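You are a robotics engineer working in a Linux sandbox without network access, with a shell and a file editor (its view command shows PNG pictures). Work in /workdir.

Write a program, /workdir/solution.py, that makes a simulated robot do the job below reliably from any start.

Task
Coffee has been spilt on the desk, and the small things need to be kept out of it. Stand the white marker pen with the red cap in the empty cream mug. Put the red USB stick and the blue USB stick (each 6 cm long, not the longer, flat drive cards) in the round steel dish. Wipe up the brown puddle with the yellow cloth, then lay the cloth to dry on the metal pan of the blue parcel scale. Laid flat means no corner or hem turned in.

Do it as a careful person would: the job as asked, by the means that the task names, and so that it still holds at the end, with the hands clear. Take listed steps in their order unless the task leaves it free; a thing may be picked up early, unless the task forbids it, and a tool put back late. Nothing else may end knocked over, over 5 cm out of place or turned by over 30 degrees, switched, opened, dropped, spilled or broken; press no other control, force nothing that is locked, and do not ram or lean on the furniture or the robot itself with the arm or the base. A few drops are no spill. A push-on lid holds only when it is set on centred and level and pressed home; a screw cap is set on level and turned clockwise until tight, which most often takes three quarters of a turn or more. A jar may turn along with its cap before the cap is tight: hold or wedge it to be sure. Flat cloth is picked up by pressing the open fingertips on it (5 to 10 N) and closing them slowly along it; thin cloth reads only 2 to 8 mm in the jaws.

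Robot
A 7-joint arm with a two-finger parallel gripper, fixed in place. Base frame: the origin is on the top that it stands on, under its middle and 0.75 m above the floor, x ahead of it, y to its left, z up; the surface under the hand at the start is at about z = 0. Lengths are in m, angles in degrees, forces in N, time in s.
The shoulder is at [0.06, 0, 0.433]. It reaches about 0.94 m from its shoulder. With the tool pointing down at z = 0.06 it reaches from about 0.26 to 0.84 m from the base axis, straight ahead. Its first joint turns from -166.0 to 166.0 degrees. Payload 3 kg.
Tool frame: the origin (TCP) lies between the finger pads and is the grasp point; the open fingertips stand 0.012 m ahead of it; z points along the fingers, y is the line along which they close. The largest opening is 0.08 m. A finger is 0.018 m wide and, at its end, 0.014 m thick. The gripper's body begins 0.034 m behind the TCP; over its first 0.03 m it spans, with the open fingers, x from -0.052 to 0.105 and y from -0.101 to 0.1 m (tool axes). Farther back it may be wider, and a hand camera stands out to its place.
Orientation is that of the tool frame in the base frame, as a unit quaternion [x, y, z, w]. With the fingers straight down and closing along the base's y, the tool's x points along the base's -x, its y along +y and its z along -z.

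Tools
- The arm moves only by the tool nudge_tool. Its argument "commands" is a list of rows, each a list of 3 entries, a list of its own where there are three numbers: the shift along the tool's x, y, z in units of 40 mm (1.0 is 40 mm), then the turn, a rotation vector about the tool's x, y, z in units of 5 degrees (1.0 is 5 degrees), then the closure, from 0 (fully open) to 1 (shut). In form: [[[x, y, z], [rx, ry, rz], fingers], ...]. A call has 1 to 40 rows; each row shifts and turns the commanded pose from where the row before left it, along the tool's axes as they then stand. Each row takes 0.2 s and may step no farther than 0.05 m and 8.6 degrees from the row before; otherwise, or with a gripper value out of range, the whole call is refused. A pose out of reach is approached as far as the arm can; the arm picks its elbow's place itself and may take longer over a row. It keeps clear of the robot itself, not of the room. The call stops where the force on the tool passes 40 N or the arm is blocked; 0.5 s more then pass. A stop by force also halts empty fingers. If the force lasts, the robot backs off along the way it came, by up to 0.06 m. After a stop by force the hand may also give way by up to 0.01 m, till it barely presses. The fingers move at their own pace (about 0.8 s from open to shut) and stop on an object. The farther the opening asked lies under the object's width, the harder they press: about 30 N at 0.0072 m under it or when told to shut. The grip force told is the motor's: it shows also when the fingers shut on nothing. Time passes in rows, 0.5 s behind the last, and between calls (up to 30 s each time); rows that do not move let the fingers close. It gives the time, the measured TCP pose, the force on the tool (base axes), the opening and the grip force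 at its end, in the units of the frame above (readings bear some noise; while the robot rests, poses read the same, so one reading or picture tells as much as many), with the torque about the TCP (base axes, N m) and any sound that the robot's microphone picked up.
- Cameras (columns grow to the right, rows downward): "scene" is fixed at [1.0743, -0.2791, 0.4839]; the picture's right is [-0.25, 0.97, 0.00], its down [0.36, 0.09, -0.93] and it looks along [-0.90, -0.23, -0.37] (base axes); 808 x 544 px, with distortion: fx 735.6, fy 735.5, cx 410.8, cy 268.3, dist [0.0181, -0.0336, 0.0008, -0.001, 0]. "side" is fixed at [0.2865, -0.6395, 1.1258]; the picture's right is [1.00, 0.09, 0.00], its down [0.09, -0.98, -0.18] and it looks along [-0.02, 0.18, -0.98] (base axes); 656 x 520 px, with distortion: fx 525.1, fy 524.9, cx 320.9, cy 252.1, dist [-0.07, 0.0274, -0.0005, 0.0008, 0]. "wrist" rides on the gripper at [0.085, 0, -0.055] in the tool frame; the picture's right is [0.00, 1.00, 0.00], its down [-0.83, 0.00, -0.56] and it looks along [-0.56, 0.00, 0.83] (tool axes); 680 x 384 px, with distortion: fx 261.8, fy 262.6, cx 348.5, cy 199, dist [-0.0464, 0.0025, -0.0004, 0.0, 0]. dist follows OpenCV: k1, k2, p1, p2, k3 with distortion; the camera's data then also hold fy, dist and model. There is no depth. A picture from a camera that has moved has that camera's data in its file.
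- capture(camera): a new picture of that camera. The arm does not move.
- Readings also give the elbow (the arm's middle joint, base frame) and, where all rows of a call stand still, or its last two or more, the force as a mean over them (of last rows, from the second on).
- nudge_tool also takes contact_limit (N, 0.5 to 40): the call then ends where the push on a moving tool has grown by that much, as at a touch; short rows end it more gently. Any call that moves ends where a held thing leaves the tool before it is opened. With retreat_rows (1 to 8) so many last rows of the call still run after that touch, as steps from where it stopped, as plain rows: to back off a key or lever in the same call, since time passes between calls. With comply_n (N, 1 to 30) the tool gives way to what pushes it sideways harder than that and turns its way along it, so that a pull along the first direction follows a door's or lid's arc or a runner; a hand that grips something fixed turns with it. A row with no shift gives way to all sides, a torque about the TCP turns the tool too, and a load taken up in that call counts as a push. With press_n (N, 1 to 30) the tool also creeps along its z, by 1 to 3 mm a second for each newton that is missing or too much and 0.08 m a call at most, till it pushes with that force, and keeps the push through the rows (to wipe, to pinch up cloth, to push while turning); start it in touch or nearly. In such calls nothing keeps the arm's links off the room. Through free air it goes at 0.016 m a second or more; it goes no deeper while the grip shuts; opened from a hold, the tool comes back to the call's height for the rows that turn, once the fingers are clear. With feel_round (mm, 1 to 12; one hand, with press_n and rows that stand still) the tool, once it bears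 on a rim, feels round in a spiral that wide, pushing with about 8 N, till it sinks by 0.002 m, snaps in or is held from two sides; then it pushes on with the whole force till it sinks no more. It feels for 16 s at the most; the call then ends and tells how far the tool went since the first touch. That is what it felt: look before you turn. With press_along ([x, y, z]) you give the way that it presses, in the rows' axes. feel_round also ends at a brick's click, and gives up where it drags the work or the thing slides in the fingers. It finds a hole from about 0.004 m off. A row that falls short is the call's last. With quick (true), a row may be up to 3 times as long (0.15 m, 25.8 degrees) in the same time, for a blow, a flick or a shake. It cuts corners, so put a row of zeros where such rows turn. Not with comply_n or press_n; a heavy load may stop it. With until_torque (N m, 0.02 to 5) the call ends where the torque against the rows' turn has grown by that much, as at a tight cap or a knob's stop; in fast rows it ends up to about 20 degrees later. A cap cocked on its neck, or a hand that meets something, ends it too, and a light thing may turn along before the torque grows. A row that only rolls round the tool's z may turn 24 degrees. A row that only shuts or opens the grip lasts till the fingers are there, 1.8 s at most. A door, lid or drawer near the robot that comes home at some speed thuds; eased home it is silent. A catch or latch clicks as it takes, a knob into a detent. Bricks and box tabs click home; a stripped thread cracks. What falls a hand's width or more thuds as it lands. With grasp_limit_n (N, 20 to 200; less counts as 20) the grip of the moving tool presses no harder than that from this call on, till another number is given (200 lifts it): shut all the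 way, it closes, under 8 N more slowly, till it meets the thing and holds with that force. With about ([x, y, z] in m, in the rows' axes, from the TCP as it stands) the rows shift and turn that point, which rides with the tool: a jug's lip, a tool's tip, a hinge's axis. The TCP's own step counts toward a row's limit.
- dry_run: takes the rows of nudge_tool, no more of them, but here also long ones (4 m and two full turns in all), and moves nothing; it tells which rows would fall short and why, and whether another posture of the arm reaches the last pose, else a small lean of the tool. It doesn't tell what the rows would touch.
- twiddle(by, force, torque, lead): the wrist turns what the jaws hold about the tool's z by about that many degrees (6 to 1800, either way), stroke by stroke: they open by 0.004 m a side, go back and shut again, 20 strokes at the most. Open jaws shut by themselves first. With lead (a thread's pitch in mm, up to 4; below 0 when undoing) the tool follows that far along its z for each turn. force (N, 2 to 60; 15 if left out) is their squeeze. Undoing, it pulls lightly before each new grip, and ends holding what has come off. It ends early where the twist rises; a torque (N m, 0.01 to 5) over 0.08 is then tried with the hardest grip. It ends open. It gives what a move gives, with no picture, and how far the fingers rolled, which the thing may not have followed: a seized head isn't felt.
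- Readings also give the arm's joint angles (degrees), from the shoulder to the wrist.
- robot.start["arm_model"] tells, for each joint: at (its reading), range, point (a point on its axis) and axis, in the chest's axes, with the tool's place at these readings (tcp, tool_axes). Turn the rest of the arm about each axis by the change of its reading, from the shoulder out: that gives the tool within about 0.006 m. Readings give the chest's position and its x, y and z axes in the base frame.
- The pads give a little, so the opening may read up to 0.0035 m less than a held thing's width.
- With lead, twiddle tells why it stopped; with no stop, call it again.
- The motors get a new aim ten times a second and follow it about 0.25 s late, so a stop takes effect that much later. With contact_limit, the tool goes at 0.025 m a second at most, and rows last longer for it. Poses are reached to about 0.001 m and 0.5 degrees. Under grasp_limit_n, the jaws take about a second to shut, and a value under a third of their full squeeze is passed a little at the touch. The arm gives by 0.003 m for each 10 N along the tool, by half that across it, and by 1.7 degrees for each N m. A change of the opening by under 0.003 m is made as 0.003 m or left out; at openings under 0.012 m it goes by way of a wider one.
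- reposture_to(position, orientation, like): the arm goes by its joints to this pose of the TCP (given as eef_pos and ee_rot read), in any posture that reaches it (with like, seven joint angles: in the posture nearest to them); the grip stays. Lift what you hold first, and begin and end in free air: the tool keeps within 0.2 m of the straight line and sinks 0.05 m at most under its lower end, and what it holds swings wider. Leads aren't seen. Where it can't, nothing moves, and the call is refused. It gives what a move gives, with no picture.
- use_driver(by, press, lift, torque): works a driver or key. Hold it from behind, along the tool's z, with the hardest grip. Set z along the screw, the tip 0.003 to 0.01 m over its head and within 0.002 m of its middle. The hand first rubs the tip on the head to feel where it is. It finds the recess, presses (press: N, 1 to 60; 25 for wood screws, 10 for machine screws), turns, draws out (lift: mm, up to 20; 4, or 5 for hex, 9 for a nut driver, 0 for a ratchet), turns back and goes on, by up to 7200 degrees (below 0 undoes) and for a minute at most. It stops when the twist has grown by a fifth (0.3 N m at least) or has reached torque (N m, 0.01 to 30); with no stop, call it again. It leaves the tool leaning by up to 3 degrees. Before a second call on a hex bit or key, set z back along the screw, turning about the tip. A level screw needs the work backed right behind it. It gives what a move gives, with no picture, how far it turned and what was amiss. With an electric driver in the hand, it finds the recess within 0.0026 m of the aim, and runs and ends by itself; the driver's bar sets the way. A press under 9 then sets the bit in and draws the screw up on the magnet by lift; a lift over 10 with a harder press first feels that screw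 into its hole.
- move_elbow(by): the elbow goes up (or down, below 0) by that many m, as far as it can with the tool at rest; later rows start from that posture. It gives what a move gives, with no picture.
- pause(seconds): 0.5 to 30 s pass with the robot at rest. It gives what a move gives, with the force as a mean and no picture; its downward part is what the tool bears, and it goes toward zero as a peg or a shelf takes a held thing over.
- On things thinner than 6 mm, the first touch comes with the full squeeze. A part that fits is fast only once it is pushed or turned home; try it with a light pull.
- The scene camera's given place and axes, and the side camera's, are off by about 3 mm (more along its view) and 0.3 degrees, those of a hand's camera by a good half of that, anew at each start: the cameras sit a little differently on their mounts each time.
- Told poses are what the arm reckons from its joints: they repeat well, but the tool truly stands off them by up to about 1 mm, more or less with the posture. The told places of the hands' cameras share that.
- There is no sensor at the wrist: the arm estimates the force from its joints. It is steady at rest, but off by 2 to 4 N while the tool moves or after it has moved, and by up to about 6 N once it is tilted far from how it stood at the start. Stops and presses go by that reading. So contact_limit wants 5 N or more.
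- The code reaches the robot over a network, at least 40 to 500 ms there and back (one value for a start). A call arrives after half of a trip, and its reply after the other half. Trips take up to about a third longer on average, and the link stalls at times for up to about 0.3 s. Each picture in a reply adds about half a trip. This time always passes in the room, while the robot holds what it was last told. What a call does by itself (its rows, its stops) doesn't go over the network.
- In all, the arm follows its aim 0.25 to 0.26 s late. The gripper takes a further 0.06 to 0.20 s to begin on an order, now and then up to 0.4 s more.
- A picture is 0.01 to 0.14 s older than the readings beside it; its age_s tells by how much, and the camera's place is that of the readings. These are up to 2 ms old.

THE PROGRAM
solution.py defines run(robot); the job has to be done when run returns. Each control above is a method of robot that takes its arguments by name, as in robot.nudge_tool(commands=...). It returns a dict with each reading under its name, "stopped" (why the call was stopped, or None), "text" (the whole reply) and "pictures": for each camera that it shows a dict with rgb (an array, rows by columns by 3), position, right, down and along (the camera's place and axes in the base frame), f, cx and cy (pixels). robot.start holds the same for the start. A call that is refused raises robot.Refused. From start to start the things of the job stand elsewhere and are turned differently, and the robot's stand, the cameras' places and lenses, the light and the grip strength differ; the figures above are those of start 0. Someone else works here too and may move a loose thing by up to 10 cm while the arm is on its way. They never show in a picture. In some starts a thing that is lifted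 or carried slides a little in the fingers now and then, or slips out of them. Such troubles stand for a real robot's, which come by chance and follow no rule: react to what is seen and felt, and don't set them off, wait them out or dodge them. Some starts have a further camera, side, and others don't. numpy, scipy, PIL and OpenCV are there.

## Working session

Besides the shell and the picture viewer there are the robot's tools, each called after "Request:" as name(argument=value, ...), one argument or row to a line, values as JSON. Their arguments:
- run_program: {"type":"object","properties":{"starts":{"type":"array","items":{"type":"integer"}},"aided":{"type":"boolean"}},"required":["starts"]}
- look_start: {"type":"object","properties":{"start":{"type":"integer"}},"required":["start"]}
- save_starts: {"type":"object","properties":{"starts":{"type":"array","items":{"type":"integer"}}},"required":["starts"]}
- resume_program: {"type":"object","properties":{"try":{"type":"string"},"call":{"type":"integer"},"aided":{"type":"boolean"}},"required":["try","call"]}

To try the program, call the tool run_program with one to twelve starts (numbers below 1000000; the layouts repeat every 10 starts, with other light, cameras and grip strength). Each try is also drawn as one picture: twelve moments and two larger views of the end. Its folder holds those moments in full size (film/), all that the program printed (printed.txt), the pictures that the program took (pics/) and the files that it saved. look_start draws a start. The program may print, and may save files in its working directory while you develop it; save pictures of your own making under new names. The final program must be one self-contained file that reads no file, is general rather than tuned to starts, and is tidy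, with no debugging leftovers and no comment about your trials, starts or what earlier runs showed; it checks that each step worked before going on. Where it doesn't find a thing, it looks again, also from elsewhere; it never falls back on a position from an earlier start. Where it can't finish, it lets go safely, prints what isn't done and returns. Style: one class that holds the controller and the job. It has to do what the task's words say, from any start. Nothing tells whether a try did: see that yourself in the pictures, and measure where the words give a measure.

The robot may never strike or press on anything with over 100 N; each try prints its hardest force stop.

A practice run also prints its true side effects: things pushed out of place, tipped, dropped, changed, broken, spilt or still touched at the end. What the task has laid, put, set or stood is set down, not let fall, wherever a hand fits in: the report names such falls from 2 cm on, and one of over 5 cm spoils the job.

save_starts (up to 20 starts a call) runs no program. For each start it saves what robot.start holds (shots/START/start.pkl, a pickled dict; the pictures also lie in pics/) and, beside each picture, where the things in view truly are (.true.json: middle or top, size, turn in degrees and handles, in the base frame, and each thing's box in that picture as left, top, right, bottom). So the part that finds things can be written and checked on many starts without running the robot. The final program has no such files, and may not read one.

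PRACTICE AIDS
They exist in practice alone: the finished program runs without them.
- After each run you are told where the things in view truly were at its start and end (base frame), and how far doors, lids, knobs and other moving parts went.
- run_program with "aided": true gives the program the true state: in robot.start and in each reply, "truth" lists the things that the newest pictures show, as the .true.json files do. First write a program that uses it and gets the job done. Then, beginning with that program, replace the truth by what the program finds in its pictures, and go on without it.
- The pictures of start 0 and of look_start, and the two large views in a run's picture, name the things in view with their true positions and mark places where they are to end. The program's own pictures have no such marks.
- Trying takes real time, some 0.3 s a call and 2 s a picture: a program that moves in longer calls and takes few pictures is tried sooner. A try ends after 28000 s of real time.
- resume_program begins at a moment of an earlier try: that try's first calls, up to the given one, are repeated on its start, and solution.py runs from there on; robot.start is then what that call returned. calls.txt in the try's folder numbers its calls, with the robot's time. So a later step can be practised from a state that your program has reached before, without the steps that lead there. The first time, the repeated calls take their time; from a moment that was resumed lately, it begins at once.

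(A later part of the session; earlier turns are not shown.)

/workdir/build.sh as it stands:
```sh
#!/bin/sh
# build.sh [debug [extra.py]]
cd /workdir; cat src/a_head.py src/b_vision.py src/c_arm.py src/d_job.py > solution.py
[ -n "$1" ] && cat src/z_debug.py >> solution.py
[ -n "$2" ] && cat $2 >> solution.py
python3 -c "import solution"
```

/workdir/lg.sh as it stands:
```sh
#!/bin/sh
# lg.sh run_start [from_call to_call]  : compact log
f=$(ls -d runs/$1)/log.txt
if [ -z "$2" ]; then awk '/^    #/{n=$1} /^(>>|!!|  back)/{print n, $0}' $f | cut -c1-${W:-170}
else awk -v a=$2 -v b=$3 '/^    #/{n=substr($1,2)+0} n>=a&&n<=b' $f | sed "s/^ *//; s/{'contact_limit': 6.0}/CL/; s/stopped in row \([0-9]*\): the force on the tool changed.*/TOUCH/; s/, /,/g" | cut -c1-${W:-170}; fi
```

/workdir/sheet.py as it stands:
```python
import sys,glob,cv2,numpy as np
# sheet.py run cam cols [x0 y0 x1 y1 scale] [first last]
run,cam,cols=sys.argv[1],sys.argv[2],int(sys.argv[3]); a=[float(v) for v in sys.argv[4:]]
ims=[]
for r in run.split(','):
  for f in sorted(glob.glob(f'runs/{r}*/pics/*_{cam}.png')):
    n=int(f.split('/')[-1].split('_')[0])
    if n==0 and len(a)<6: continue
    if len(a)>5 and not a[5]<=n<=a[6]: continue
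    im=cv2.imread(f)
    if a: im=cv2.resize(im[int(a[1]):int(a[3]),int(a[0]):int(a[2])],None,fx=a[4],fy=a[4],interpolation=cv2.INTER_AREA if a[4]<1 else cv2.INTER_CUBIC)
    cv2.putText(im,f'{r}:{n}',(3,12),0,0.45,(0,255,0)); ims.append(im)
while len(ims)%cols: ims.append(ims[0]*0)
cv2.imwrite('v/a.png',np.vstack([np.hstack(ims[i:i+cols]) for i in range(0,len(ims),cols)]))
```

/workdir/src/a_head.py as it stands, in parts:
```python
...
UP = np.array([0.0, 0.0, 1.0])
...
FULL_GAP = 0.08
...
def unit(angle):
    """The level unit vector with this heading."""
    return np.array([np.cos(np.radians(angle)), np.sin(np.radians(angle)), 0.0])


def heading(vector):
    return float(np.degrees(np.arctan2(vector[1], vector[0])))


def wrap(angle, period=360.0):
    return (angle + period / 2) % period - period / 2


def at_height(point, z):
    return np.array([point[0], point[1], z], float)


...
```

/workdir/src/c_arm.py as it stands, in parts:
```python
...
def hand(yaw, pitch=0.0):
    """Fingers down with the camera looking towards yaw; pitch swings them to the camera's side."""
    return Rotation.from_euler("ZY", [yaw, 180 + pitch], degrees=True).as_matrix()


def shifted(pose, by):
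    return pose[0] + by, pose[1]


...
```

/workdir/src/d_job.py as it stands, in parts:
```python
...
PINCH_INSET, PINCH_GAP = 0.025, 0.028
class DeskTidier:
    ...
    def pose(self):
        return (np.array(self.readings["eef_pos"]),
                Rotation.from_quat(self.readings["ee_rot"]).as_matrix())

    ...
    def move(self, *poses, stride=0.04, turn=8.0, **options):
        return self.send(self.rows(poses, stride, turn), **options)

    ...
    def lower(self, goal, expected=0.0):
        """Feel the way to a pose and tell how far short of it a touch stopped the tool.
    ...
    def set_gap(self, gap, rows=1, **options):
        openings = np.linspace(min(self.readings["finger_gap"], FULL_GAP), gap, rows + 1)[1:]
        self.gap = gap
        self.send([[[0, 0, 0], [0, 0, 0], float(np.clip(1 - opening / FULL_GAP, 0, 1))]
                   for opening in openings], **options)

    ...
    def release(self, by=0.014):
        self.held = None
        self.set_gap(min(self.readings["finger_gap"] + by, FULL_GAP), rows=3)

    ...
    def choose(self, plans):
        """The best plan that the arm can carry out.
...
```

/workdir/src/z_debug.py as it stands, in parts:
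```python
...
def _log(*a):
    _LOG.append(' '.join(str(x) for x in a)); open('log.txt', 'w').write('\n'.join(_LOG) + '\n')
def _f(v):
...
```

View /workdir/runs/006_start8/film.png

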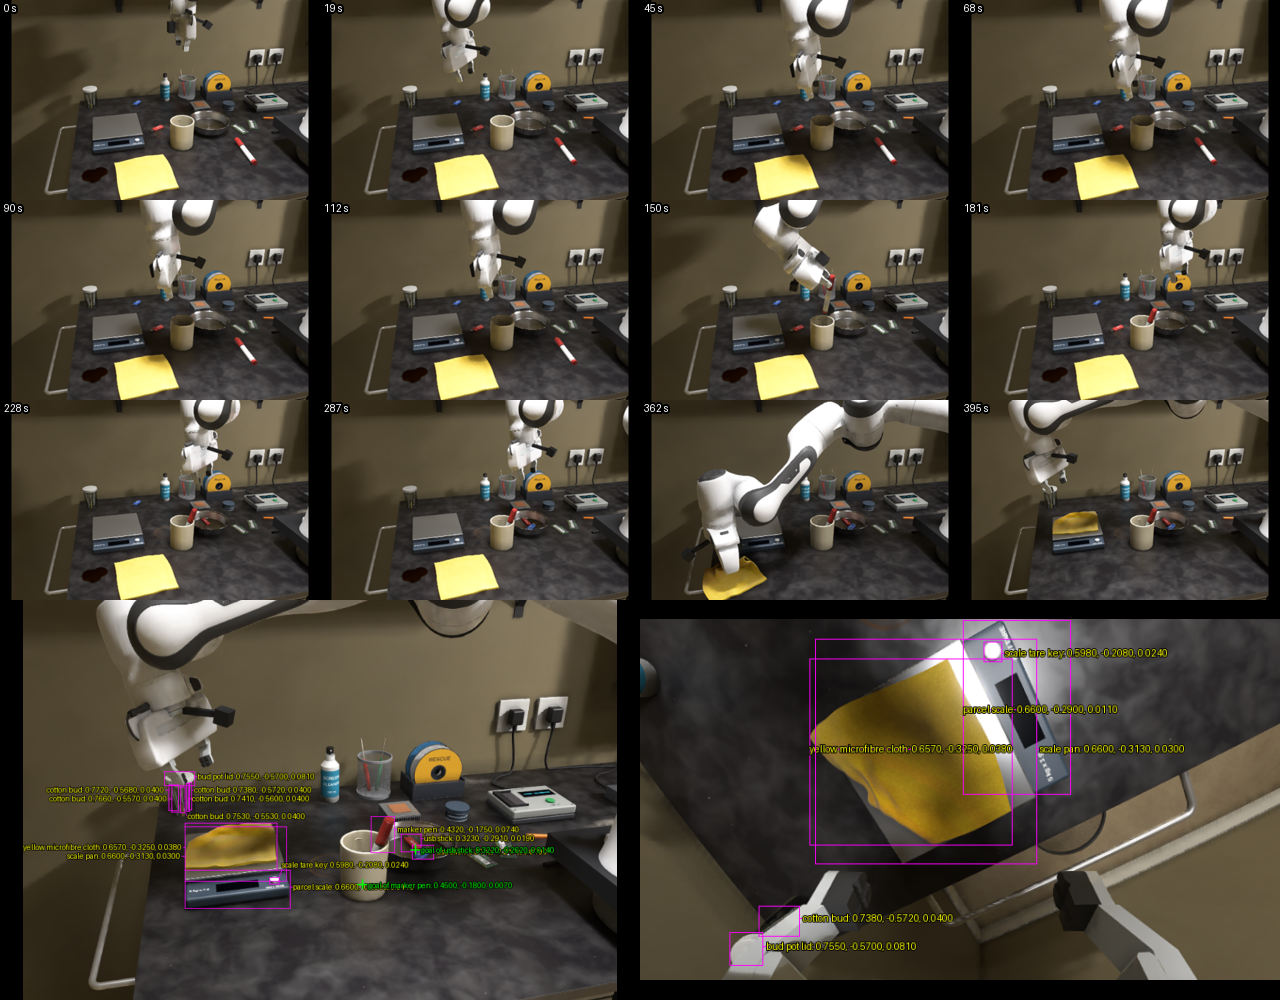

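```bash
cd /workdir && W=200 ./lg.sh 006_start8 45 49; W=200 ./lg.sh 006_start8 146 175 | grep -v cap; echo; W=200 ./lg.sh 006_start8 272 307 | grep -v "TRUE [mups]"
```

```text
#45 t 52.5 1  <[314,-80,180] y-26 t19> F [0.2,0.3,-0.5] gap 0.0799 0.1 q [-29,-2,11,166,5,35,4]  
#46 cap21 wrist
= measure marker {centre=[256,-96,9] yaw=-93.55 lift=0 misfit=0.00953} cpu0.2
#47 dry would fall short: row 9 (row 9: the arm would meet the robot's body; short by 0.02 m and 0.0 degrees; another posture of the arm reaches the last pose)
#48 dry would fall short: row 9 (row 9: the arm would meet the robot's body; short by 0.02 m and 0.0 degrees; another posture of the arm reaches the last pose)
#49 dry would fall short: row 9 (row 9: the arm would meet the robot's body; short by 0.02 m and 0.0 degrees; another posture of the arm reaches the last pose)
#146 dry would fall short: row 6,7,8 (row 6: the arm would meet the robot's body; short by 0.004 m and 4.0 degrees; another posture of the arm reaches the last pose)
#147 dry would fall short: row 9 (row 9: the arm would meet the robot's body; short by 0.02 m and 0.0 degrees; another posture of the arm reaches the last pose)
= choose {cost=19.28 grasp={grasp=<[253,-144,16] y-93 t31> gap=0.042 pitch=32 cost=0.5 axis=[848,0,530] tip=[94,0,68]} stand={cost=0.8 stand=<[444,-180,123] y-200 t-50>}} cpu1.3
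>> pick marker {grasp=<[253,-144,16] y-93 t31> gap=0.042 pitch=32 cost=0.5 axis=[848,0,530] tip=[94,0,68]}
#149 t 130.0 13  <[253,-160,86] y-93 t32> F [-0.5,-0.4,-1.7] gap 0.0419 0.0 q [-78,25,25,161,26,24,14]  
#150 t 131.2 2  <[253,-144,61] y-93 t32> F [-0.4,-1.3,-1.5] gap 0.0419 0.0 q [-76,31,25,160,28,17,13]  
= still_there marker [0,4,0] cpu0.0
#152 t 133.1 3  <[254,-139,41] y-93 t32> F [0.0,0.0,0.6] gap 0.0419 0.0 q [-76,36,24,159,28,14,13]  
#153 t 135.6 7 CL <[252,-140,19] y-93 t31> F [-0.3,-1.1,-0.6] gap 0.0419 0.0 q [-75,41,23,157,28,10,12] TOUCH
#154 t 136.6 1 CL <[253,-139,17] y-93 t32> F [-2.0,0.9,2.4] gap 0.0419 0.1 q [-74,42,22,156,27,11,12]  
= lower 0 cpu0.0
#155 t 138.5 1  <[254,-139,17] y-93 t32> F [-0.1,1.6,4.5] gap 0.0191 42.8 q [-74,42,22,156,27,11,11]  
#156 t 140.3 5  <[253,-159,86] y-93 t32> F [-0.2,-1.0,0.1] gap 0.0191 43.1 q [-76,25,24,160,27,24,14]  
TRUE marker pen [[0.256,-0.113,0.078],-94.0,0]
TRUE steel parts dish [[0.322,-0.262,0.021],179.0,0]
#158 t 149.6 40  <[434,-177,233] y-204 t-48> F [-0.7,0.0,-0.3] gap 0.0191 43.2 q [-73,39,53,115,-24,93,-156]  
#159 t 150.6 1  <[439,-178,235] y-199 t-50> F [-0.4,0.6,-1.0] gap 0.0191 43.1 q [-72,41,53,113,-25,96,-161]  
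TRUE marker pen [[0.438,-0.177,0.189],156.0,82]
#162 t 158.5 31 CL <[444,-179,122] y-200 t-49> F [-0.4,1.5,-0.2] gap 0.0191 43.0 q [-66,54,45,109,-33,87,-158] TOUCH
= lower 0.007337 cpu0.0
TRUE marker pen [[0.443,-0.178,0.075],157.0,82]
TRUE marker pen [[0.443,-0.179,0.075],157.0,82]
#165 t 160.4 1  <[444,-179,124] y-200 t-49> F [-0.2,1.1,-1.7] gap 0.0191 42.7 q [-66,54,45,109,-33,88,-158]  
#166 t 162.2 3  <[444,-179,123] y-200 t-49> F [-0.7,1.4,-1.9] gap 0.0413 0.0 q [-66,54,45,109,-33,88,-159]  
#167 t 164.4 7  <[488,-195,181] y-199 t-49> F [-0.4,0.4,-0.3] gap 0.0413 0.1 q [-63,52,46,100,-29,97,-161]  
#168 t 165.4 1  <[487,-195,200] y-199 t-50> F [-0.3,0.3,-1.3] gap 0.0413 0.1 q [-64,50,47,100,-28,98,-161]  
= choose {cost=0.9627} cpu0.0
#170 t 172.1 28  <[438,-175,224] y-25 t12> F [-0.8,0.4,-0.3] gap 0.0799 0.1 q [-52,7,27,145,-5,42,4]  
TRUE marker pen [[0.432,-0.175,0.074],160.0,72]
#172 t 173.6 1  <[474,-193,224] y-24 t11> F [0.4,1.4,-1.2] gap 0.0799 0.1 q [-55,13,30,137,-9,44,7]  
#174 t 175.3 2  <[491,-157,224] y-24 t11> F [1.0,0.1,-2.3] gap 0.0799 0.0 q [-52,13,31,137,-8,44,11]  
= marker_in_mug True cpu2.9
>> stow_stick red stick
>> locate dish
= choose {cost=0.2849} cpu0.0

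#272 cap81 wrist
= measure cloth {centre=[597,-57,4] yaw=4.285 length=0.1634 area=0.02576 whole=True spread=0.9645} cpu0.0
= choose {cost=0.3068 pinch=<[594,-1,16] y4 t0> side=-1 lead=94.91} cpu0.0
#274 t 331.8 3  <[594,-2,76] y4 t0> F [1.3,-0.9,-0.1] gap 0.0277 0.0 q [-42,48,36,121,-60,30,35]  
#275 cap82 wrist
#276 t 333.7 3  <[594,-1,28] y5 t0> F [-0.5,0.7,0.6] gap 0.0277 0.0 q [-37,55,31,116,-63,28,37]  
#277 t 335.6 6 CL <[594,-2,16] y5 t0> F [1.4,0.7,2.0] gap 0.0277 0.0 q [-36,56,29,115,-64,27,37] TOUCH
= lower 0.0105 cpu0.0
#278 t 336.8 2 {'press_n': 7} <[595,-2,16] y5 t0> F [-0.8,0.5,6.1] gap 0.0277 0.1 q [-36,56,29,115,-64,27,37]  
#279 t 339.4 8 {'press_n': 7} <[595,-1,16] y5 t0> F [0.2,-1.8,6.6] gap 0.0033 35.3 q [-36,56,29,115,-64,26,38]  
#280 t 341.9 8  <[599,-70,183] y5 t0> F [-1.1,-0.5,0.9] gap 0.0033 34.5 q [-56,36,47,125,-44,38,17]  
#281 cap83 wrist
TRUE yellow microfibre cloth [[0.598,-0.079,0.117],[[0.665,-0.077,0.125],[0.535,-0.06,0.134],[0.553,-0.12,0.051],[0.643,-0.08,0.039]],0.177,0.26]
= choose {cost=5.2 start=<[698,-27,16] y-165 t0>} cpu0.0
#283 t 348.6 24  <[671,79,165] y-165 t0> F [-1.4,-0.1,-0.6] gap 0.0033 34.5 q [-49,64,64,107,-69,60,-148]  
#284 cap84 wrist
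TRUE yellow microfibre cloth [[0.671,0.083,0.097],[[0.605,0.074,0.108],[0.731,0.076,0.107],[0.716,0.113,0.026],[0.625,0.08,0.022]],0.16,0.26]
#285 t 353.0 15  <[699,-27,23] y-164 t0> F [-0.6,0.9,1.0] gap 0.0033 34.9 q [-48,78,52,92,-76,52,-160]  
#286 cap85 wrist
TRUE yellow microfibre cloth [[0.688,0.013,0.011],[[0.634,0.004,0.022],[0.769,-0.036,0.005],[0.728,0.083,0.003],[0.62,0.056,0.01]],0.037,0.53]
#287 t 355.1 4 CL <[699,-27,19] y-164 t0> F [-0.2,0.5,2.4] gap 0.0033 34.5 q [-48,78,51,92,-76,52,-160] TOUCH
= lower 0.0086 cpu0.0
#288 t 362.1 31 {'press_n': 6} <[764,-119,18] y-164 t0> F [-0.5,2.8,5.8] gap 0.0033 34.3 q [-42,83,49,69,-65,55,-178]  
#289 cap86 wrist
TRUE yellow microfibre cloth [[0.748,-0.075,0.007],[[0.688,-0.115,0.017],[0.824,-0.132,0.003],[0.794,0.017,0.003],[0.65,-0.042,0.007]],0.048,0.78]
#290 cap87 scene
TRUE yellow microfibre cloth [[0.748,-0.075,0.007],[[0.688,-0.115,0.017],[0.824,-0.132,0.003],[0.794,0.017,0.003],[0.65,-0.042,0.007]],0.049,0.78]
#291 t 365.6 8  <[751,-71,201] y-164 t0> F [0.4,-1.6,-1.4] gap 0.0033 34.3 q [-50,63,59,88,-58,64,-172]  
#292 cap88 wrist
TRUE yellow microfibre cloth [[0.75,-0.065,0.131],[[0.694,-0.058,0.138],[0.785,-0.072,0.128],[0.785,-0.042,0.057],[0.709,-0.057,0.059]],0.195,0.23]
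#293 cap89 scene
TRUE yellow microfibre cloth [[0.749,-0.065,0.131],[[0.692,-0.061,0.139],[0.784,-0.071,0.128],[0.781,-0.039,0.057],[0.707,-0.06,0.059]],0.195,0.23]
>> lay_cloth
= choose {cost=0.3894 end=<[657,-356,48] y-180 t0>} cpu0.0
#295 t 369.8 11  <[657,-192,198] y-179 t0> F [0.1,0.7,0.0] gap 0.0033 34.3 q [-70,55,60,106,-58,56,-164]  
#296 cap90 wrist
TRUE yellow microfibre cloth [[0.655,-0.186,0.129],[[0.597,-0.173,0.139],[0.689,-0.199,0.126],[0.692,-0.163,0.055],[0.608,-0.176,0.058]],0.193,0.23]
#297 t 374.7 18  <[656,-357,55] y-180 t0> F [-1.8,1.1,3.3] gap 0.0033 33.8 q [-67,75,47,80,-63,53,-182]  
#298 cap91 wrist
TRUE yellow microfibre cloth [[0.658,-0.321,0.038],[[0.579,-0.364,0.035],[0.675,-0.33,0.034],[0.742,-0.261,0.035],[0.587,-0.252,0.038]],0.066,0.75]
#299 t 382.1 3  <[656,-356,54] y-180 t0> F [-0.1,0.2,0.5] gap 0.0314 0.0 q [-67,75,48,80,-62,53,-182]  
#300 t 384.5 4  <[656,-355,114] y-180 t0> F [-0.2,-0.2,-1.0] gap 0.0314 0.1 q [-70,69,51,85,-60,56,-182]  
= choose {cost=2.373} cpu0.0
#302 t 391.5 29  <[661,-316,201] y-27 t20> F [0.8,0.6,-1.1] gap 0.0799 0.1 q [-45,55,27,70,-21,80,11]  
#303 cap92 wrist
TRUE yellow microfibre cloth [[0.657,-0.325,0.038],[[0.583,-0.404,0.031],[0.675,-0.329,0.035],[0.743,-0.26,0.035],[0.587,-0.25,0.037]],0.055,0.86]
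#304 t 393.0 1  <[695,-334,202] y-27 t20> F [-1.8,0.8,-0.2] gap 0.0799 0.0 q [-39,66,25,48,-21,89,7]  
#305 cap93 wrist
#306 t 394.7 2  <[715,-299,202] y-27 t19> F [-0.5,0.5,-0.8] gap 0.0799 0.2 q [-36,67,25,47,-21,90,10]  
#307 cap94 wrist
```

```bash
cd /workdir && W=200 ./lg.sh 006_start1 86 143 | grep -v "cap\|TRUE [mpy]"; ls runs/006_start8/pics | tail -40 | grep png | tr '\n' ' '
```

```text
= measure red stick {centre=[502,-256,4] yaw=152.5 lift=0 misfit=0.003701} cpu0.2
= choose {grasp=<[503,-258,15] y-61 t12> gap=0.05 pitch=12 cost=17.52} cpu0.0
>> pick red stick {grasp=<[503,-258,15] y-61 t12> gap=0.05 pitch=12 cost=17.52}
#88 t 101.7 6  <[505,-264,90] y-61 t11> F [-0.1,-0.7,0.2] gap 0.05 0.2 q [-29,37,-2,122,14,32,18]  
#89 t 102.8 2  <[502,-258,60] y-61 t12> F [-0.5,0.1,0.0] gap 0.05 0.0 q [-29,40,-2,122,15,29,18]  
= still_there red stick [1,1,0] cpu0.0
#91 t 104.2 3  <[504,-258,39] y-61 t12> F [0.3,0.0,0.4] gap 0.05 0.2 q [-29,44,-1,120,15,28,17]  
#92 t 106.0 6 CL <[503,-257,15] y-61 t11> F [-1.1,0.1,1.1] gap 0.05 0.1 q [-30,48,0,118,16,26,17]  
= lower 0 cpu0.0
#93 t 107.2 1  <[503,-257,15] y-61 t11> F [-1.1,0.1,1.0] gap 0.017 40.2 q [-30,48,0,118,16,26,17]  
#94 t 108.8 5  <[506,-264,89] y-61 t12> F [-1.2,-0.2,0.5] gap 0.017 40.3 q [-29,37,-2,122,14,33,18]  
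TRUE usb stick1 [[0.503,-0.258,0.079],118.0,1]
= choose {cost=3.906 rest=<[383,-225,19] y-40 t6>} cpu0.0
#97 t 111.8 10  <[383,-225,73] y-40 t5> F [-0.7,-0.1,-0.5] gap 0.017 39.9 q [-32,29,-1,148,8,8,-1]  
TRUE usb stick1 [[0.379,-0.222,0.062],139.0,6]
#99 t 115.2 16 CL <[383,-225,32] y-40 t5> F [-0.2,0.2,-0.4] gap 0.017 40.2 q [-33,38,0,144,9,4,-2] TOUCH
#100 t 116.2 6 CL <[383,-225,31] y-39 t6> F [-0.6,0.7,-1.9] gap 0.017 40.0 q [-34,38,0,144,8,4,-2] TOUCH
= lower 0.0197 cpu0.0
#101 t 117.0 1  <[383,-225,33] y-39 t6> F [-0.4,0.5,-1.3] gap 0.017 39.7 q [-33,37,0,144,8,5,-2]  
#102 t 118.5 3  <[383,-225,33] y-39 t6> F [-0.3,0.5,-1.3] gap 0.029 0.0 q [-33,37,0,144,8,5,-2]  
#103 t 119.7 3  <[382,-225,74] y-40 t5> F [-0.1,-0.4,-1.1] gap 0.029 0.1 q [-32,29,-1,148,8,9,-2]  
= choose {cost=0.2729} cpu0.0
#105 t 121.2 4  <[347,-198,221] y-34 t11> F [-0.7,1.4,0.4] gap 0.08 0.1 q [-28,-3,-6,158,0,37,0]  
TRUE usb stick1 [[0.379,-0.222,0.019],141.0,0]
#107 t 122.4 2  <[383,-222,222] y-34 t12> F [-0.8,-0.7,-1.7] gap 0.08 0.1 q [-28,3,-6,149,0,40,0]  
#109 t 123.4 1  <[404,-188,221] y-34 t11> F [0.7,-0.5,-0.9] gap 0.08 0.0 q [-25,3,-4,150,2,39,4]  
= stick_in_dish red stick True cpu2.3
>> stow_stick blue stick
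>> locate dish
= choose {cost=0.1072} cpu0.0
#112 t 127.0 2  <[348,-199,221] y-34 t11> F [0.3,-1.0,0.6] gap 0.08 0.1 q [-28,-3,-7,157,-1,38,0]  
#114 t 128.2 2  <[382,-222,221] y-34 t12> F [-0.7,0.5,0.6] gap 0.08 0.0 q [-28,3,-7,150,0,40,0]  
#116 t 129.5 2  <[404,-188,221] y-34 t11> F [-1.3,-1.2,-0.2] gap 0.08 0.1 q [-25,3,-4,150,2,39,4]  
= measure dish {centre=[366,-211,42] score=0.7262} cpu0.1
>> locate blue stick
= guesses blue stick [[540,-405,4],[744,-149,4]] cpu0.3
= choose {cost=1.106} cpu0.0
#119 t 134.4 6  <[493,-367,193] y-40 t5> F [-1.0,-1.2,-0.3] gap 0.08 0.0 q [-32,27,-8,119,6,40,-4]  
#121 t 135.6 1  <[524,-392,193] y-40 t4> F [-0.2,0.5,0.2] gap 0.08 0.0 q [-33,32,-8,110,6,43,-4]  
#123 t 136.7 2  <[551,-361,193] y-39 t5> F [0.7,-0.8,-0.1] gap 0.08 0.1 q [-30,32,-7,110,6,44,0]  
= measure blue stick {centre=[541,-404,4] yaw=-168 lift=0 misfit=0.005298} cpu0.2
= choose {grasp=<[541,-404,14] y-168 t0> gap=0.036 pitch=0 cost=0.7104} cpu0.0
>> pick blue stick {grasp=<[541,-404,14] y-168 t0> gap=0.036 pitch=0 cost=0.7104}
#126 t 144.2 17  <[541,-404,89] y-168 t0> F [0.4,0.1,-0.7] gap 0.036 0.1 q [-15,50,-25,104,36,34,106]  
#127 t 145.4 2  <[541,-404,59] y-168 t0> F [-0.4,-0.6,0.2] gap 0.036 0.1 q [-16,54,-23,102,37,32,105]  
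= still_there blue stick [4,0,0] cpu0.0
#129 t 146.8 3  <[546,-403,37] y-167 t0> F [0.8,-0.3,1.2] gap 0.036 0.1 q [-18,57,-22,99,37,31,105]  
#130 t 148.6 6 CL <[545,-404,14] y-168 t0> F [1.3,-0.1,-1.0] gap 0.036 0.1 q [-18,61,-21,96,38,30,105]  
= lower 0 cpu0.0
#131 t 149.7 1  <[545,-404,15] y-168 t0> F [1.1,0.0,-0.7] gap 0.017 40.4 q [-18,61,-21,97,38,30,105]  
#132 t 151.3 5  <[541,-403,88] y-168 t0> F [-0.4,0.0,-2.5] gap 0.017 40.3 q [-15,50,-25,104,36,34,106]  
TRUE usb stick2 [[0.548,-0.402,0.078],12.0,0]
= choose {cost=8.944 rest=<[356,-191,19] y-19 t0>} cpu0.0
#135 t 156.4 21  <[356,-191,74] y-20 t0> F [1.3,0.0,-0.7] gap 0.0168 40.3 q [-33,28,0,158,-3,-6,-10]  
TRUE usb stick2 [[0.35,-0.189,0.061],160.0,1]
#137 t 159.4 16 CL <[356,-192,40] y-19 t0> F [-0.4,-0.5,-0.1] gap 0.0168 40.0 q [-33,36,-1,154,-3,-11,-11] TOUCH
#138 t 160.5 8 CL <[356,-192,38] y-19 t0> F [0.4,-0.2,-1.0] gap 0.0168 40.0 q [-33,36,-1,154,-3,-10,-11] TOUCH
= lower 0.0273 cpu0.0
!! stow_stick RuntimeError('the blue stick did not get down into the dish')
>> let_go
#139 t 162.6 7  <[356,-190,241] y-19 t0> F [0.0,-1.1,-0.4] gap 0.0168 39.7 q [-37,-10,4,165,2,26,-14]  
#140 t 167.2 19  <[546,-405,53] y-168 t0> F [1.0,0.4,-0.5] gap 0.0168 40.1 q [-22,54,-17,101,28,30,111]  
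#141 t 169.9 10 CL <[546,-404,20] y-168 t0> F [-1.2,-0.4,0.4] gap 0.0168 39.8 q [-20,59,-19,97,34,30,107] TOUCH
= lower 0.0049 cpu0.0
#142 t 171.4 3  <[545,-404,20] y-168 t0> F [-0.1,-1.0,-0.4] gap 0.0447 0.1 q [-20,59,-19,97,34,30,108]  
#143 t 173.3 6  <[544,-404,180] y-168 t0> F [0.1,0.4,-0.8] gap 0.0447 0.0 q [-12,39,-29,108,27,40,111]  
>> stow_stick blue stick
>> locate dish
= choose {cost=0.6968} cpu0.0
291_wrist.png 295_wrist.png 297_wrist.png 299_wrist.png 302_wrist.png 305_wrist.png 307_wrist.png 310_wrist.png 317_wrist.png 320_wrist.png 322_wrist.png 326_wrist.png 327_scene.png 329_wrist.png 330_scene.png 333_wrist.png 335_wrist.png 341_wrist.png 343_wrist.png 345_wrist.png 
```

```bash
cd /workdir && python3 sheet.py 006_start8 wrist 3 70 0 610 384 1 310 341
```

```text
(no output)
```

View /workdir/v/a.png

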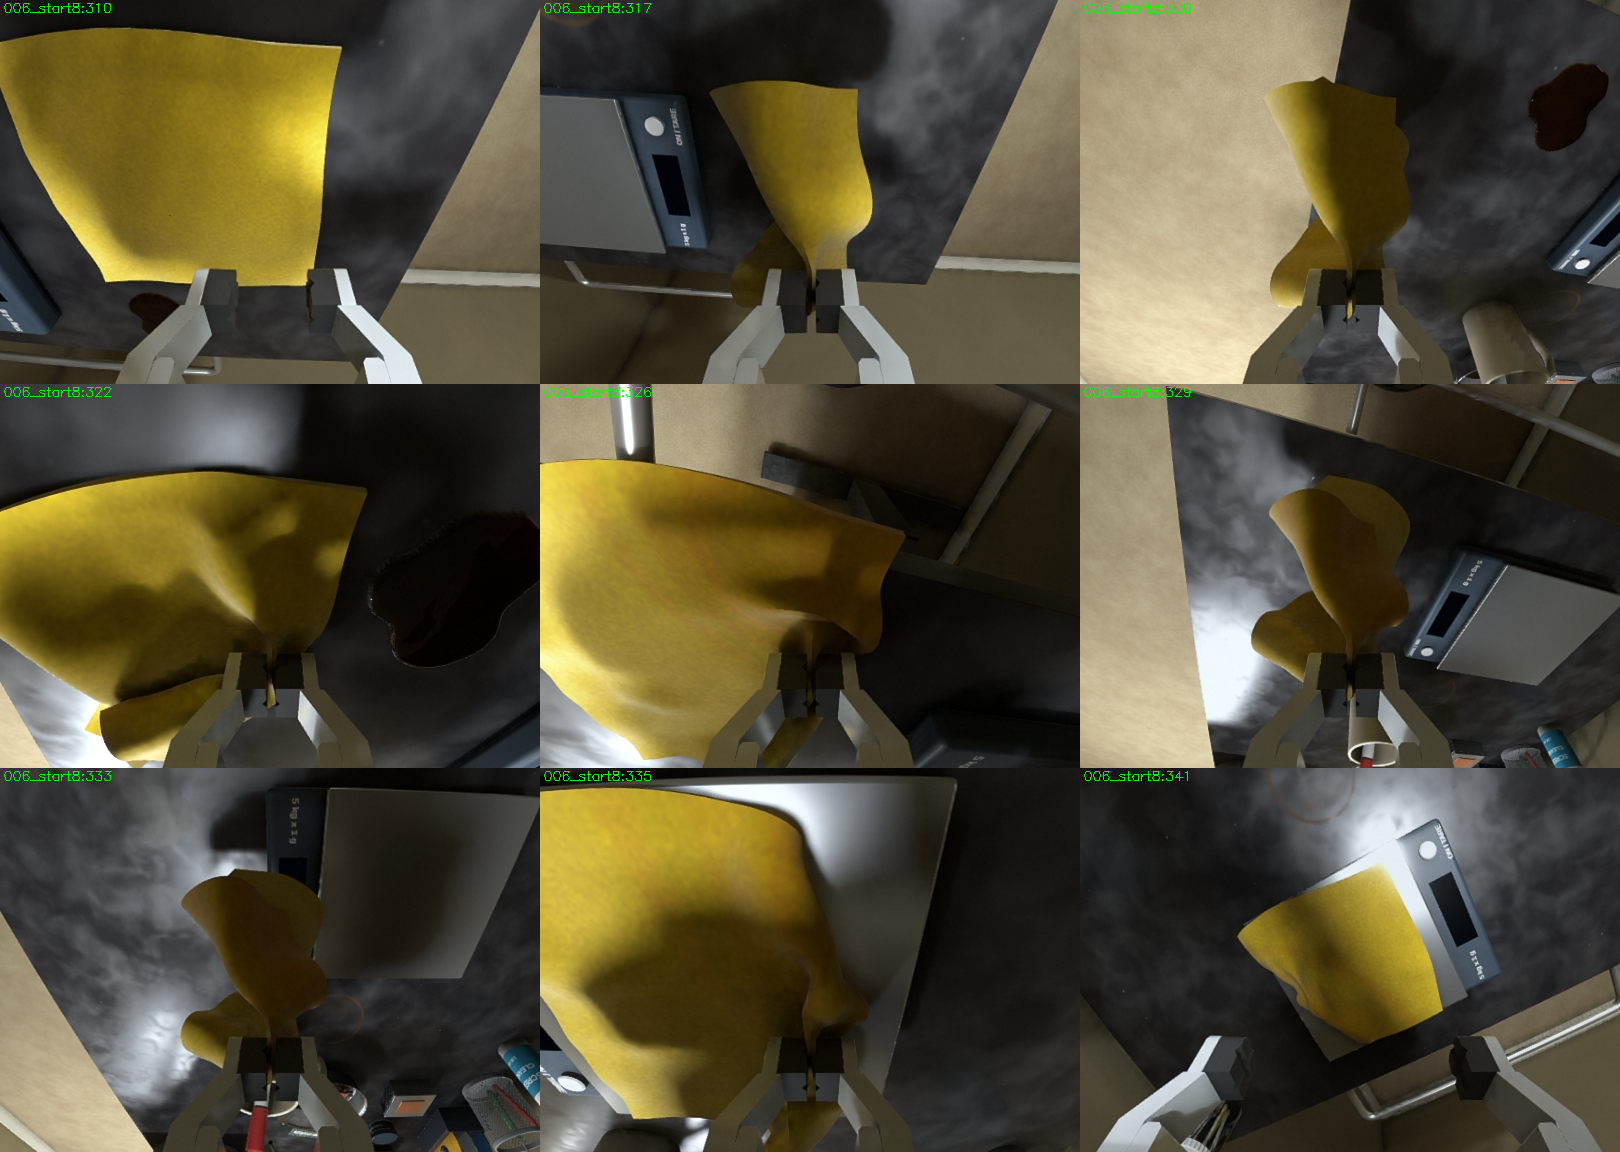

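```bash
cd /workdir
cat > exp/c1.py <<'E'

def _cl(job, tag, cam='wrist'):
    job.robot.capture(camera=cam)
    for t in job.robot.caps[-1]['truth']:
        if t['name'] == 'yellow microfibre cloth':
            C = np.array(t['own_corners']); H = np.roll(C, -1, 0) - C
            yaw = np.degrees(np.angle(((H[:, 0] + 1j * H[:, 1]) ** 4).sum())) / 4
            _log('RES', tag, 'open', t['lies_open'], 'off', _f(np.array(t['centre']) - [.66, -.312, .032]), 'yaw %.0f' % yaw, 'top', t['top_z'], 'hems', (np.linalg.norm(H, axis=1) * 1000).round().astype(int).tolist())
            return Record(C=C, centre=np.array(t['centre']), yaw=yaw, open=t['lies_open'])
    if cam == 'wrist': return _cl(job, tag, 'scene')
def _view(job, p, tag):
    job.gap = FULL_GAP
    job.move((np.array([p[0] + 0.01, p[1], 0.2]), hand(0, 10)))
    return _cl(job, tag)
def _slide(job, a, ya, way, z, gap):
    job.gap = gap
    s = (at_height(a, z + 0.016), hand(ya))
    job.move(shifted(s, 0.05 * UP)); job.move(shifted(s, 0.012 * UP), stride=0.02)
    job.lower(shifted(s, -0.01 * UP), expected=0.012)
    zz = job.pose[0][2]
    job.move(*[(at_height(b, zz), hand(yb)) for b, yb in way], stride=0.008, turn=3, press_n=6)
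    job.move(shifted(job.pose, 0.05 * UP), stride=0.02)
def _pinch(job, cl, z, ij):
    a, b = cl.C[ij[0]], cl.C[ij[1]]
    o = [k for k in range(4) if k not in ij]; c, d = cl.C[o[0]], cl.C[o[1]]
    lead = heading(d - c) + 90
    if unit(lead) @ (cl.centre - c) < 0: lead += 180
    mid = (a + b) / 2 if cl.open > 0.97 else (c + d) / 2 + 0.152 * unit(lead)
    p = (at_height(mid - 0.025 * unit(lead), z + 0.016), hand(lead + 90))
    job.gap = PINCH_GAP
    job.move((at_height(p[0], 0.17), p[1]), shifted(p, 0.05 * UP)); job.move(shifted(p, 0.012 * UP), stride=0.02)
    job.lower(shifted(p, -0.01 * UP), expected=0.014)
    job.set_gap(PINCH_GAP, rows=2, press_n=7); job.set_gap(0.0, rows=8, press_n=7)
    job.move(shifted(p, -0.04 * unit(lead) + 0.09 * UP), shifted(p, -0.07 * unit(lead) + (0.19 - z / 2) * UP), stride=0.025)
def _lay(job, over, path):
    end = (np.array([.66, -.312 - 0.042 - over, 0.048]), hand(0))
    poses = [shifted(end, np.array([0, b, u])) for b, u in path]
    job.move(poses[0], stride=0.025)
    job.move(*poses[1:], stride=0.015)
    job.release(PINCH_GAP); job.move(shifted(job.pose, 0.05 * UP), stride=0.015)
def _centre(job, cl, ij):
    o = [k for k in range(4) if k not in ij]; c, d = cl.C[o[0]], cl.C[o[1]]
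    yaw = wrap(heading(d - c), 180)
    a = (c + d) / 2 + 0.028 * unit(yaw - 90)
    _slide(job, a, yaw - 60, [(np.array([.66, -.312 + 0.0785 - 0.028, 0]), -60)], 0.032, 0.06)
P0 = [(.165, .15), (.145, .106), (.073, .066), (.005, .044), (0, .03), (0, .006)]
def _main(job):
    job.move((np.array([.45, -.2, .27]), hand(0)))
    cl = _view(job, (.62, -.06), 'start')
    _slide(job, np.array([.65, -.05, 0]), -86, [(np.array([.69, -.085, 0]), -90), (np.array([.775, -.093, 0]), -90)], 0, 0.04)
    cl = _view(job, (.70, -.09), 'wiped')
    ij = (1, 2)
    for over in (0, 0.03, 0.06, 0, 0.03, 0.06):
        _pinch(job, cl, 0.032 * (cl.centre[2] > 0.02), ij)
        _cl(job, 'hang')
        _lay(job, over, P0)
        cl = _view(job, (.66, -.32), 'laid %.2f' % over)
        _centre(job, cl, ij)
        cl = _view(job, (.66, -.32), '  slid')
E
./build.sh debug exp/c1.py
```

```text
(no output)
```

Request:
run_program(
  starts=[8,18,28],
  aided=true,
)

```text
start 8: the program ran to its end; ended at 244 s after 130 calls; force stops 0; side effects: none; picture: runs/007_start8/film.png
truly, at the start (base frame, m): marker pen middle [0.259, -0.093, 0.009], turned -93.0 degrees; mug top [0.45, -0.18, 0.007], turned -90.0 degrees; usb stick middle [0.513, -0.3, 0.005], turned 27.0 degrees; dish top [0.32, -0.26, 0.014], turned 180.0 degrees; usb stick middle [0.559, -0.541, 0.005], turned 47.0 degrees; yellow microfibre cloth middle [0.598, -0.054, 0.003], its own corners [[0.673, 0.033, 0.003], [0.516, 0.021, 0.006], [0.525, -0.136, 0.003], [0.682, -0.124, 0.005]], 100% lying open; parcel scale pan top [0.66, -0.312, 0.032], turned 180.0 degrees; spray head middle [0.42, -0.56, 0.124], slid to 0.0 (shut 0.0, open 0.005); spare heat sink middle [0.3, -0.42, 0.016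], turned 180.0 degrees; mug middle [0.45, -0.198, 0.048], turned -90.0 degrees; steel parts dish middle [0.32, -0.26, 0.021], turned 180.0 degrees; screen cleaner middle [0.42, -0.56, 0.056], turned 180.0 degrees; pen pot middle [0.31, -0.57, 0.049], turned 180.0 degrees; red precision screwdriver middle [0.325, -0.593, 0.068], turned -145.0 degrees; green precision screwdriver middle [0.289, -0.588, 0.068], turned 130.0 degrees; paste pot lid middle [0.17, -0.41, 0.023], turned 180.0 degrees
truly, at the end (base frame, m): marker pen middle [0.259, -0.093, 0.009], turned -93.0 degrees; mug top [0.45, -0.18, 0.007], turned -90.0 degrees; usb stick middle [0.513, -0.3, 0.005], turned 27.0 degrees; dish top [0.32, -0.26, 0.014], turned 180.0 degrees; usb stick middle [0.559, -0.541, 0.005], turned 47.0 degrees; yellow microfibre cloth middle [0.666, -0.314, 0.035], its own corners [[0.584, -0.235, 0.035], [0.588, -0.392, 0.037], [0.744, -0.389, 0.035], [0.736, -0.236, 0.046]], 100% lying open; parcel scale pan top [0.66, -0.312, 0.032], turned 180.0 degrees; scale pan middle [0.66, -0.313, 0.03], slid to -0.0 (shut 0.0, open 0.004); parcel scale middle [0.66, -0.29, 0.011], turned 180.0 degrees; scale tare key middle [0.598, -0.208, 0.024], slid to -0.0 (shut 0.0, open 0.002); bud pot lid middle [0.755, -0.57, 0.081], turned 180.0 degrees; cotton bud middle [0.753, -0.553, 0.04], turned 7.0 degrees; cotton bud middle [0.741, -0.56, 0.04], turned 52.0 degrees; cotton bud middle [0.766, -0.557, 0.04], turned -38.0 degrees; mug middle [0.45, -0.198, 0.048], turned -90.0 degrees; cotton bud middle [0.738, -0.572, 0.04], turned 97.0 degrees
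truly, parts that move: spray head slides from 0 (shut) to 5 (open) mm: 0 at the start, 0 to 0 on the way, 0 at the end; scale tare key slides from 0 (shut) to 2 (open) mm: -0 at the start, -0 to -0 on the way, -0 at the end; scale pan slides from 0 (shut) to 4 (open) mm: -0 at the start, -0 to 0.6 on the way, -0 at the end

start 18: the program ran to its end; ended at 222 s after 130 calls; force stops 0; side effects: none; picture: runs/007_start18/film.png
truly, at the start (base frame, m): marker pen middle [0.259, -0.093, 0.009], turned -93.0 degrees; mug top [0.45, -0.18, 0.007], turned -90.0 degrees; usb stick middle [0.513, -0.3, 0.005], turned 27.0 degrees; dish top [0.32, -0.26, 0.014], turned 180.0 degrees; usb stick middle [0.559, -0.541, 0.005], turned 47.0 degrees; yellow microfibre cloth middle [0.598, -0.054, 0.003], its own corners [[0.673, 0.033, 0.003], [0.516, 0.021, 0.006], [0.525, -0.136, 0.003], [0.682, -0.124, 0.005]], 100% lying open; parcel scale pan top [0.66, -0.312, 0.032], turned 180.0 degrees; paste pot lid middle [0.17, -0.41, 0.023], turned 180.0 degrees; blue microfibre cloth middle [0.267, -0.532, 0.603], its own corners [[0.324, -0.479, 0.603], [0.219, -0.479, 0.606], [0.211, -0.583, 0.603], [0.316, -0.583, 0.604]], 100% lying open; rescue disc middle [0.17, -0.52, 0.063], turned 180.0 degrees; thermal paste pot middle [0.17, -0.41, 0.012], turned 180.0 degrees; backup disc middle [0.17, -0.548, 0.063], turned 180.0 degrees; spare memory module middle [0.14, -0.255, 0.002], turned 161.0 degrees; spare heat sink middle [0.3, -0.42, 0.016], turned 180.0 degrees; drivers disc middle [0.17, -0.576, 0.063], turned 180.0 degrees; returned memory module middle [0.205, -0.235, 0.002], turned -166.0 degrees
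truly, at the end (base frame, m): marker pen middle [0.259, -0.093, 0.009], turned -93.0 degrees; mug top [0.45, -0.18, 0.007], turned -90.0 degrees; usb stick middle [0.513, -0.3, 0.005], turned 27.0 degrees; dish top [0.32, -0.26, 0.014], turned 180.0 degrees; usb stick middle [0.559, -0.541, 0.005], turned 47.0 degrees; yellow microfibre cloth middle [0.663, -0.314, 0.035], its own corners [[0.583, -0.234, 0.035], [0.583, -0.391, 0.038], [0.74, -0.39, 0.035], [0.737, -0.234, 0.038]], 100% lying open; parcel scale pan top [0.66, -0.312, 0.032], turned 180.0 degrees; scale pan middle [0.66, -0.313, 0.03], slid to -0.0 (shut 0.0, open 0.004); parcel scale middle [0.66, -0.29, 0.011], turned 180.0 degrees; scale tare key middle [0.598, -0.208, 0.024], slid to -0.0 (shut 0.0, open 0.002); bud pot lid middle [0.755, -0.57, 0.081], turned 180.0 degrees; cotton bud middle [0.753, -0.553, 0.04], turned 7.0 degrees; cotton bud middle [0.741, -0.56, 0.04], turned 52.0 degrees; cotton bud middle [0.766, -0.557, 0.04], turned -38.0 degrees; mug middle [0.45, -0.198, 0.048], turned -90.0 degrees; cotton bud middle [0.738, -0.572, 0.04], turned 97.0 degrees
truly, parts that move: scale tare key slides from 0 (shut) to 2 (open) mm: -0 at the start, -0 to -0 on the way, -0 at the end; scale pan slides from 0 (shut) to 4 (open) mm: -0 at the start, -0 to 0.6 on the way, -0 at the end; spray head slides from 0 (shut) to 5 (open) mm: 0 at the start, 0 to 0 on the way, 0 at the end

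start 28: the program ran to its end; ended at 226 s after 130 calls; force stops 0; side effects: none; picture: runs/007_start28/film.png
truly, at the start (base frame, m): marker pen middle [0.259, -0.093, 0.009], turned -93.0 degrees; mug top [0.45, -0.18, 0.007], turned -90.0 degrees; usb stick middle [0.513, -0.3, 0.005], turned 27.0 degrees; dish top [0.32, -0.26, 0.014], turned 180.0 degrees; usb stick middle [0.559, -0.541, 0.005], turned 47.0 degrees; yellow microfibre cloth middle [0.598, -0.054, 0.003], its own corners [[0.673, 0.033, 0.003], [0.516, 0.021, 0.006], [0.525, -0.136, 0.003], [0.682, -0.124, 0.005]], 100% lying open; parcel scale pan top [0.66, -0.312, 0.032], turned 180.0 degrees; mug middle [0.45, -0.198, 0.048], turned -90.0 degrees; scale tare key middle [0.598, -0.208, 0.024], slid to -0.0 (shut 0.0, open 0.002)
truly, at the end (base frame, m): marker pen middle [0.259, -0.093, 0.009], turned -93.0 degrees; mug top [0.45, -0.18, 0.007], turned -90.0 degrees; usb stick middle [0.513, -0.3, 0.005], turned 27.0 degrees; dish top [0.32, -0.26, 0.014], turned 180.0 degrees; usb stick middle [0.559, -0.541, 0.005], turned 47.0 degrees; yellow microfibre cloth middle [0.661, -0.313, 0.035], its own corners [[0.582, -0.233, 0.035], [0.58, -0.389, 0.037], [0.737, -0.391, 0.035], [0.736, -0.234, 0.038]], 100% lying open; parcel scale pan top [0.66, -0.312, 0.032], turned 180.0 degrees; scale pan middle [0.66, -0.313, 0.03], slid to -0.0 (shut 0.0, open 0.004); parcel scale middle [0.66, -0.29, 0.011], turned 180.0 degrees; scale tare key middle [0.598, -0.208, 0.024], slid to -0.0 (shut 0.0, open 0.002); bud pot lid middle [0.755, -0.57, 0.081], turned 180.0 degrees; cotton bud middle [0.753, -0.553, 0.04], turned 7.0 degrees; cotton bud middle [0.741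, -0.56, 0.04], turned 52.0 degrees; cotton bud middle [0.766, -0.557, 0.04], turned -38.0 degrees; mug middle [0.45, -0.198, 0.048], turned -90.0 degrees; cotton bud middle [0.738, -0.572, 0.04], turned 97.0 degrees
truly, parts that move: scale tare key slides from 0 (shut) to 2 (open) mm: -0 at the start, -0 to -0 on the way, -0 at the end; scale pan slides from 0 (shut) to 4 (open) mm: -0 at the start, -0 to 0.6 on the way, -0 at the end; spray head slides from 0 (shut) to 5 (open) mm: 0 at the start, 0 to 0 on the way, 0 at the end
```

```bash
cd /workdir; for d in runs/007_*; do echo $d; grep "^RES\|^!!" $d/log.txt; done
```

```text
runs/007_start18
RES start open 1.0 off [-62,258,-29] yaw 4 top 0.006 hems [157, 157, 157, 157]
RES wiped open 1.0 off [62,220,-29] yaw -0 top 0.006 hems [157, 156, 157, 156]
RES hang open 0.27 off [79,223,104] yaw -4 top 0.197 hems [118, 105, 119, 118]
RES laid 0.00 open 1.0 off [-3,-3,3] yaw 3 top 0.04 hems [156, 155, 156, 154]
RES   slid open 1.0 off [2,-2,3] yaw -0 top 0.039 hems [157, 155, 156, 154]
RES hang open 0.27 off [0,18,120] yaw 1 top 0.214 hems [124, 124, 122, 92]
RES laid 0.03 open 0.98 off [-2,-32,1] yaw 4 top 0.04 hems [150, 155, 154, 154]
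RES   slid open 1.0 off [3,-2,3] yaw -0 top 0.039 hems [157, 155, 157, 154]
RES hang open 0.27 off [1,23,117] yaw 4 top 0.212 hems [121, 124, 125, 70]
RES laid 0.06 open 0.92 off [-2,-63,-2] yaw 5 top 0.038 hems [151, 148, 150, 154]
RES   slid open 1.0 off [2,-2,3] yaw 1 top 0.039 hems [157, 156, 157, 154]
RES hang open 0.28 off [-3,21,118] yaw 4 top 0.213 hems [122, 125, 123, 68]
RES laid 0.00 open 1.0 off [-3,-4,3] yaw 5 top 0.039 hems [157, 154, 156, 154]
RES   slid open 1.0 off [2,-2,3] yaw 0 top 0.039 hems [157, 156, 156, 155]
RES hang open 0.27 off [-2,22,118] yaw 12 top 0.213 hems [122, 125, 120, 67]
RES laid 0.03 open 0.98 off [-2,-33,1] yaw 4 top 0.04 hems [149, 154, 154, 154]
RES   slid open 1.0 off [3,-3,3] yaw 0 top 0.039 hems [157, 156, 157, 155]
RES hang open 0.27 off [0,18,118] yaw 2 top 0.213 hems [123, 121, 122, 74]
RES laid 0.06 open 0.92 off [-2,-62,-2] yaw 5 top 0.039 hems [149, 147, 150, 154]
RES   slid open 1.0 off [3,-2,3] yaw 0 top 0.038 hems [157, 157, 156, 154]
runs/007_start28
RES start open 1.0 off [-62,258,-29] yaw 4 top 0.006 hems [157, 157, 157, 157]
RES wiped open 1.0 off [61,220,-29] yaw 0 top 0.006 hems [157, 156, 157, 155]
RES hang open 0.27 off [82,221,102] yaw -4 top 0.197 hems [114, 111, 120, 91]
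RES laid 0.00 open 0.97 off [1,-2,4] yaw 3 top 0.05 hems [157, 141, 157, 155]
RES   slid open 1.0 off [2,-1,3] yaw 0 top 0.039 hems [157, 156, 156, 155]
RES hang open 0.27 off [-2,18,121] yaw -1 top 0.215 hems [124, 114, 121, 110]
RES laid 0.03 open 0.96 off [-3,-34,0] yaw 5 top 0.04 hems [147, 154, 153, 155]
RES   slid open 1.0 off [1,-4,3] yaw -0 top 0.039 hems [157, 156, 156, 155]
RES hang open 0.27 off [-1,14,121] yaw -10 top 0.216 hems [125, 107, 125, 99]
RES laid 0.06 open 0.92 off [-2,-62,-2] yaw 7 top 0.038 hems [150, 147, 148, 155]
RES   slid open 1.0 off [2,-2,3] yaw 0 top 0.039 hems [156, 156, 156, 155]
RES hang open 0.27 off [-1,20,121] yaw 1 top 0.214 hems [119, 105, 124, 113]
RES laid 0.00 open 1.0 off [-3,-4,3] yaw 3 top 0.04 hems [156, 154, 156, 155]
RES   slid open 1.0 off [1,-2,3] yaw 0 top 0.039 hems [156, 155, 155, 155]
RES hang open 0.26 off [-2,20,122] yaw 1 top 0.216 hems [124, 120, 124, 88]
RES laid 0.03 open 0.97 off [-3,-33,1] yaw 6 top 0.04 hems [147, 153, 155, 155]
RES   slid open 1.0 off [2,-2,3] yaw -0 top 0.039 hems [156, 156, 156, 155]
RES hang open 0.27 off [-2,19,119] yaw 8 top 0.214 hems [126, 123, 121, 78]
RES laid 0.06 open 0.91 off [0,-62,-2] yaw 4 top 0.039 hems [149, 146, 149, 155]
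RES   slid open 1.0 off [1,-1,3] yaw -0 top 0.038 hems [156, 157, 157, 154]
runs/007_start8
RES start open 1.0 off [-62,258,-29] yaw 4 top 0.006 hems [157, 157, 157, 157]
RES wiped open 1.0 off [62,218,-29] yaw -0 top 0.006 hems [157, 157, 157, 156]
RES hang open 0.29 off [89,217,103] yaw 0 top 0.198 hems [124, 119, 119, 72]
RES laid 0.00 open 0.96 off [0,-3,4] yaw 4 top 0.051 hems [156, 139, 156, 154]
RES   slid open 1.0 off [3,-1,3] yaw 0 top 0.039 hems [156, 155, 156, 154]
RES hang open 0.28 off [0,22,120] yaw -6 top 0.214 hems [121, 104, 123, 112]
RES laid 0.03 open 0.97 off [-2,-34,1] yaw 4 top 0.042 hems [150, 154, 151, 153]
RES   slid open 1.0 off [5,-1,3] yaw 1 top 0.042 hems [156, 156, 155, 153]
RES hang open 0.27 off [1,20,122] yaw -1 top 0.215 hems [125, 104, 126, 116]
RES laid 0.06 open 0.92 off [-4,-62,-2] yaw 4 top 0.044 hems [149, 146, 148, 153]
RES   slid open 1.0 off [3,-2,3] yaw 1 top 0.044 hems [156, 156, 154, 154]
RES hang open 0.31 off [1,25,121] yaw -1 top 0.216 hems [130, 104, 125, 85]
RES laid 0.00 open 1.0 off [-1,-4,3] yaw 4 top 0.043 hems [157, 154, 155, 153]
RES   slid open 1.0 off [3,0,3] yaw 1 top 0.043 hems [156, 155, 155, 154]
RES hang open 0.27 off [0,22,122] yaw -0 top 0.215 hems [123, 111, 126, 111]
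RES laid 0.03 open 0.95 off [-6,-34,1] yaw 5 top 0.042 hems [149, 155, 152, 154]
RES   slid open 1.0 off [5,-1,3] yaw 1 top 0.042 hems [157, 156, 155, 153]
RES hang open 0.27 off [3,21,120] yaw -6 top 0.214 hems [121, 108, 123, 99]
RES laid 0.06 open 0.91 off [-3,-62,-2] yaw 4 top 0.046 hems [149, 145, 148, 152]
RES   slid open 1.0 off [6,-2,3] yaw 1 top 0.046 hems [157, 156, 154, 152]
```

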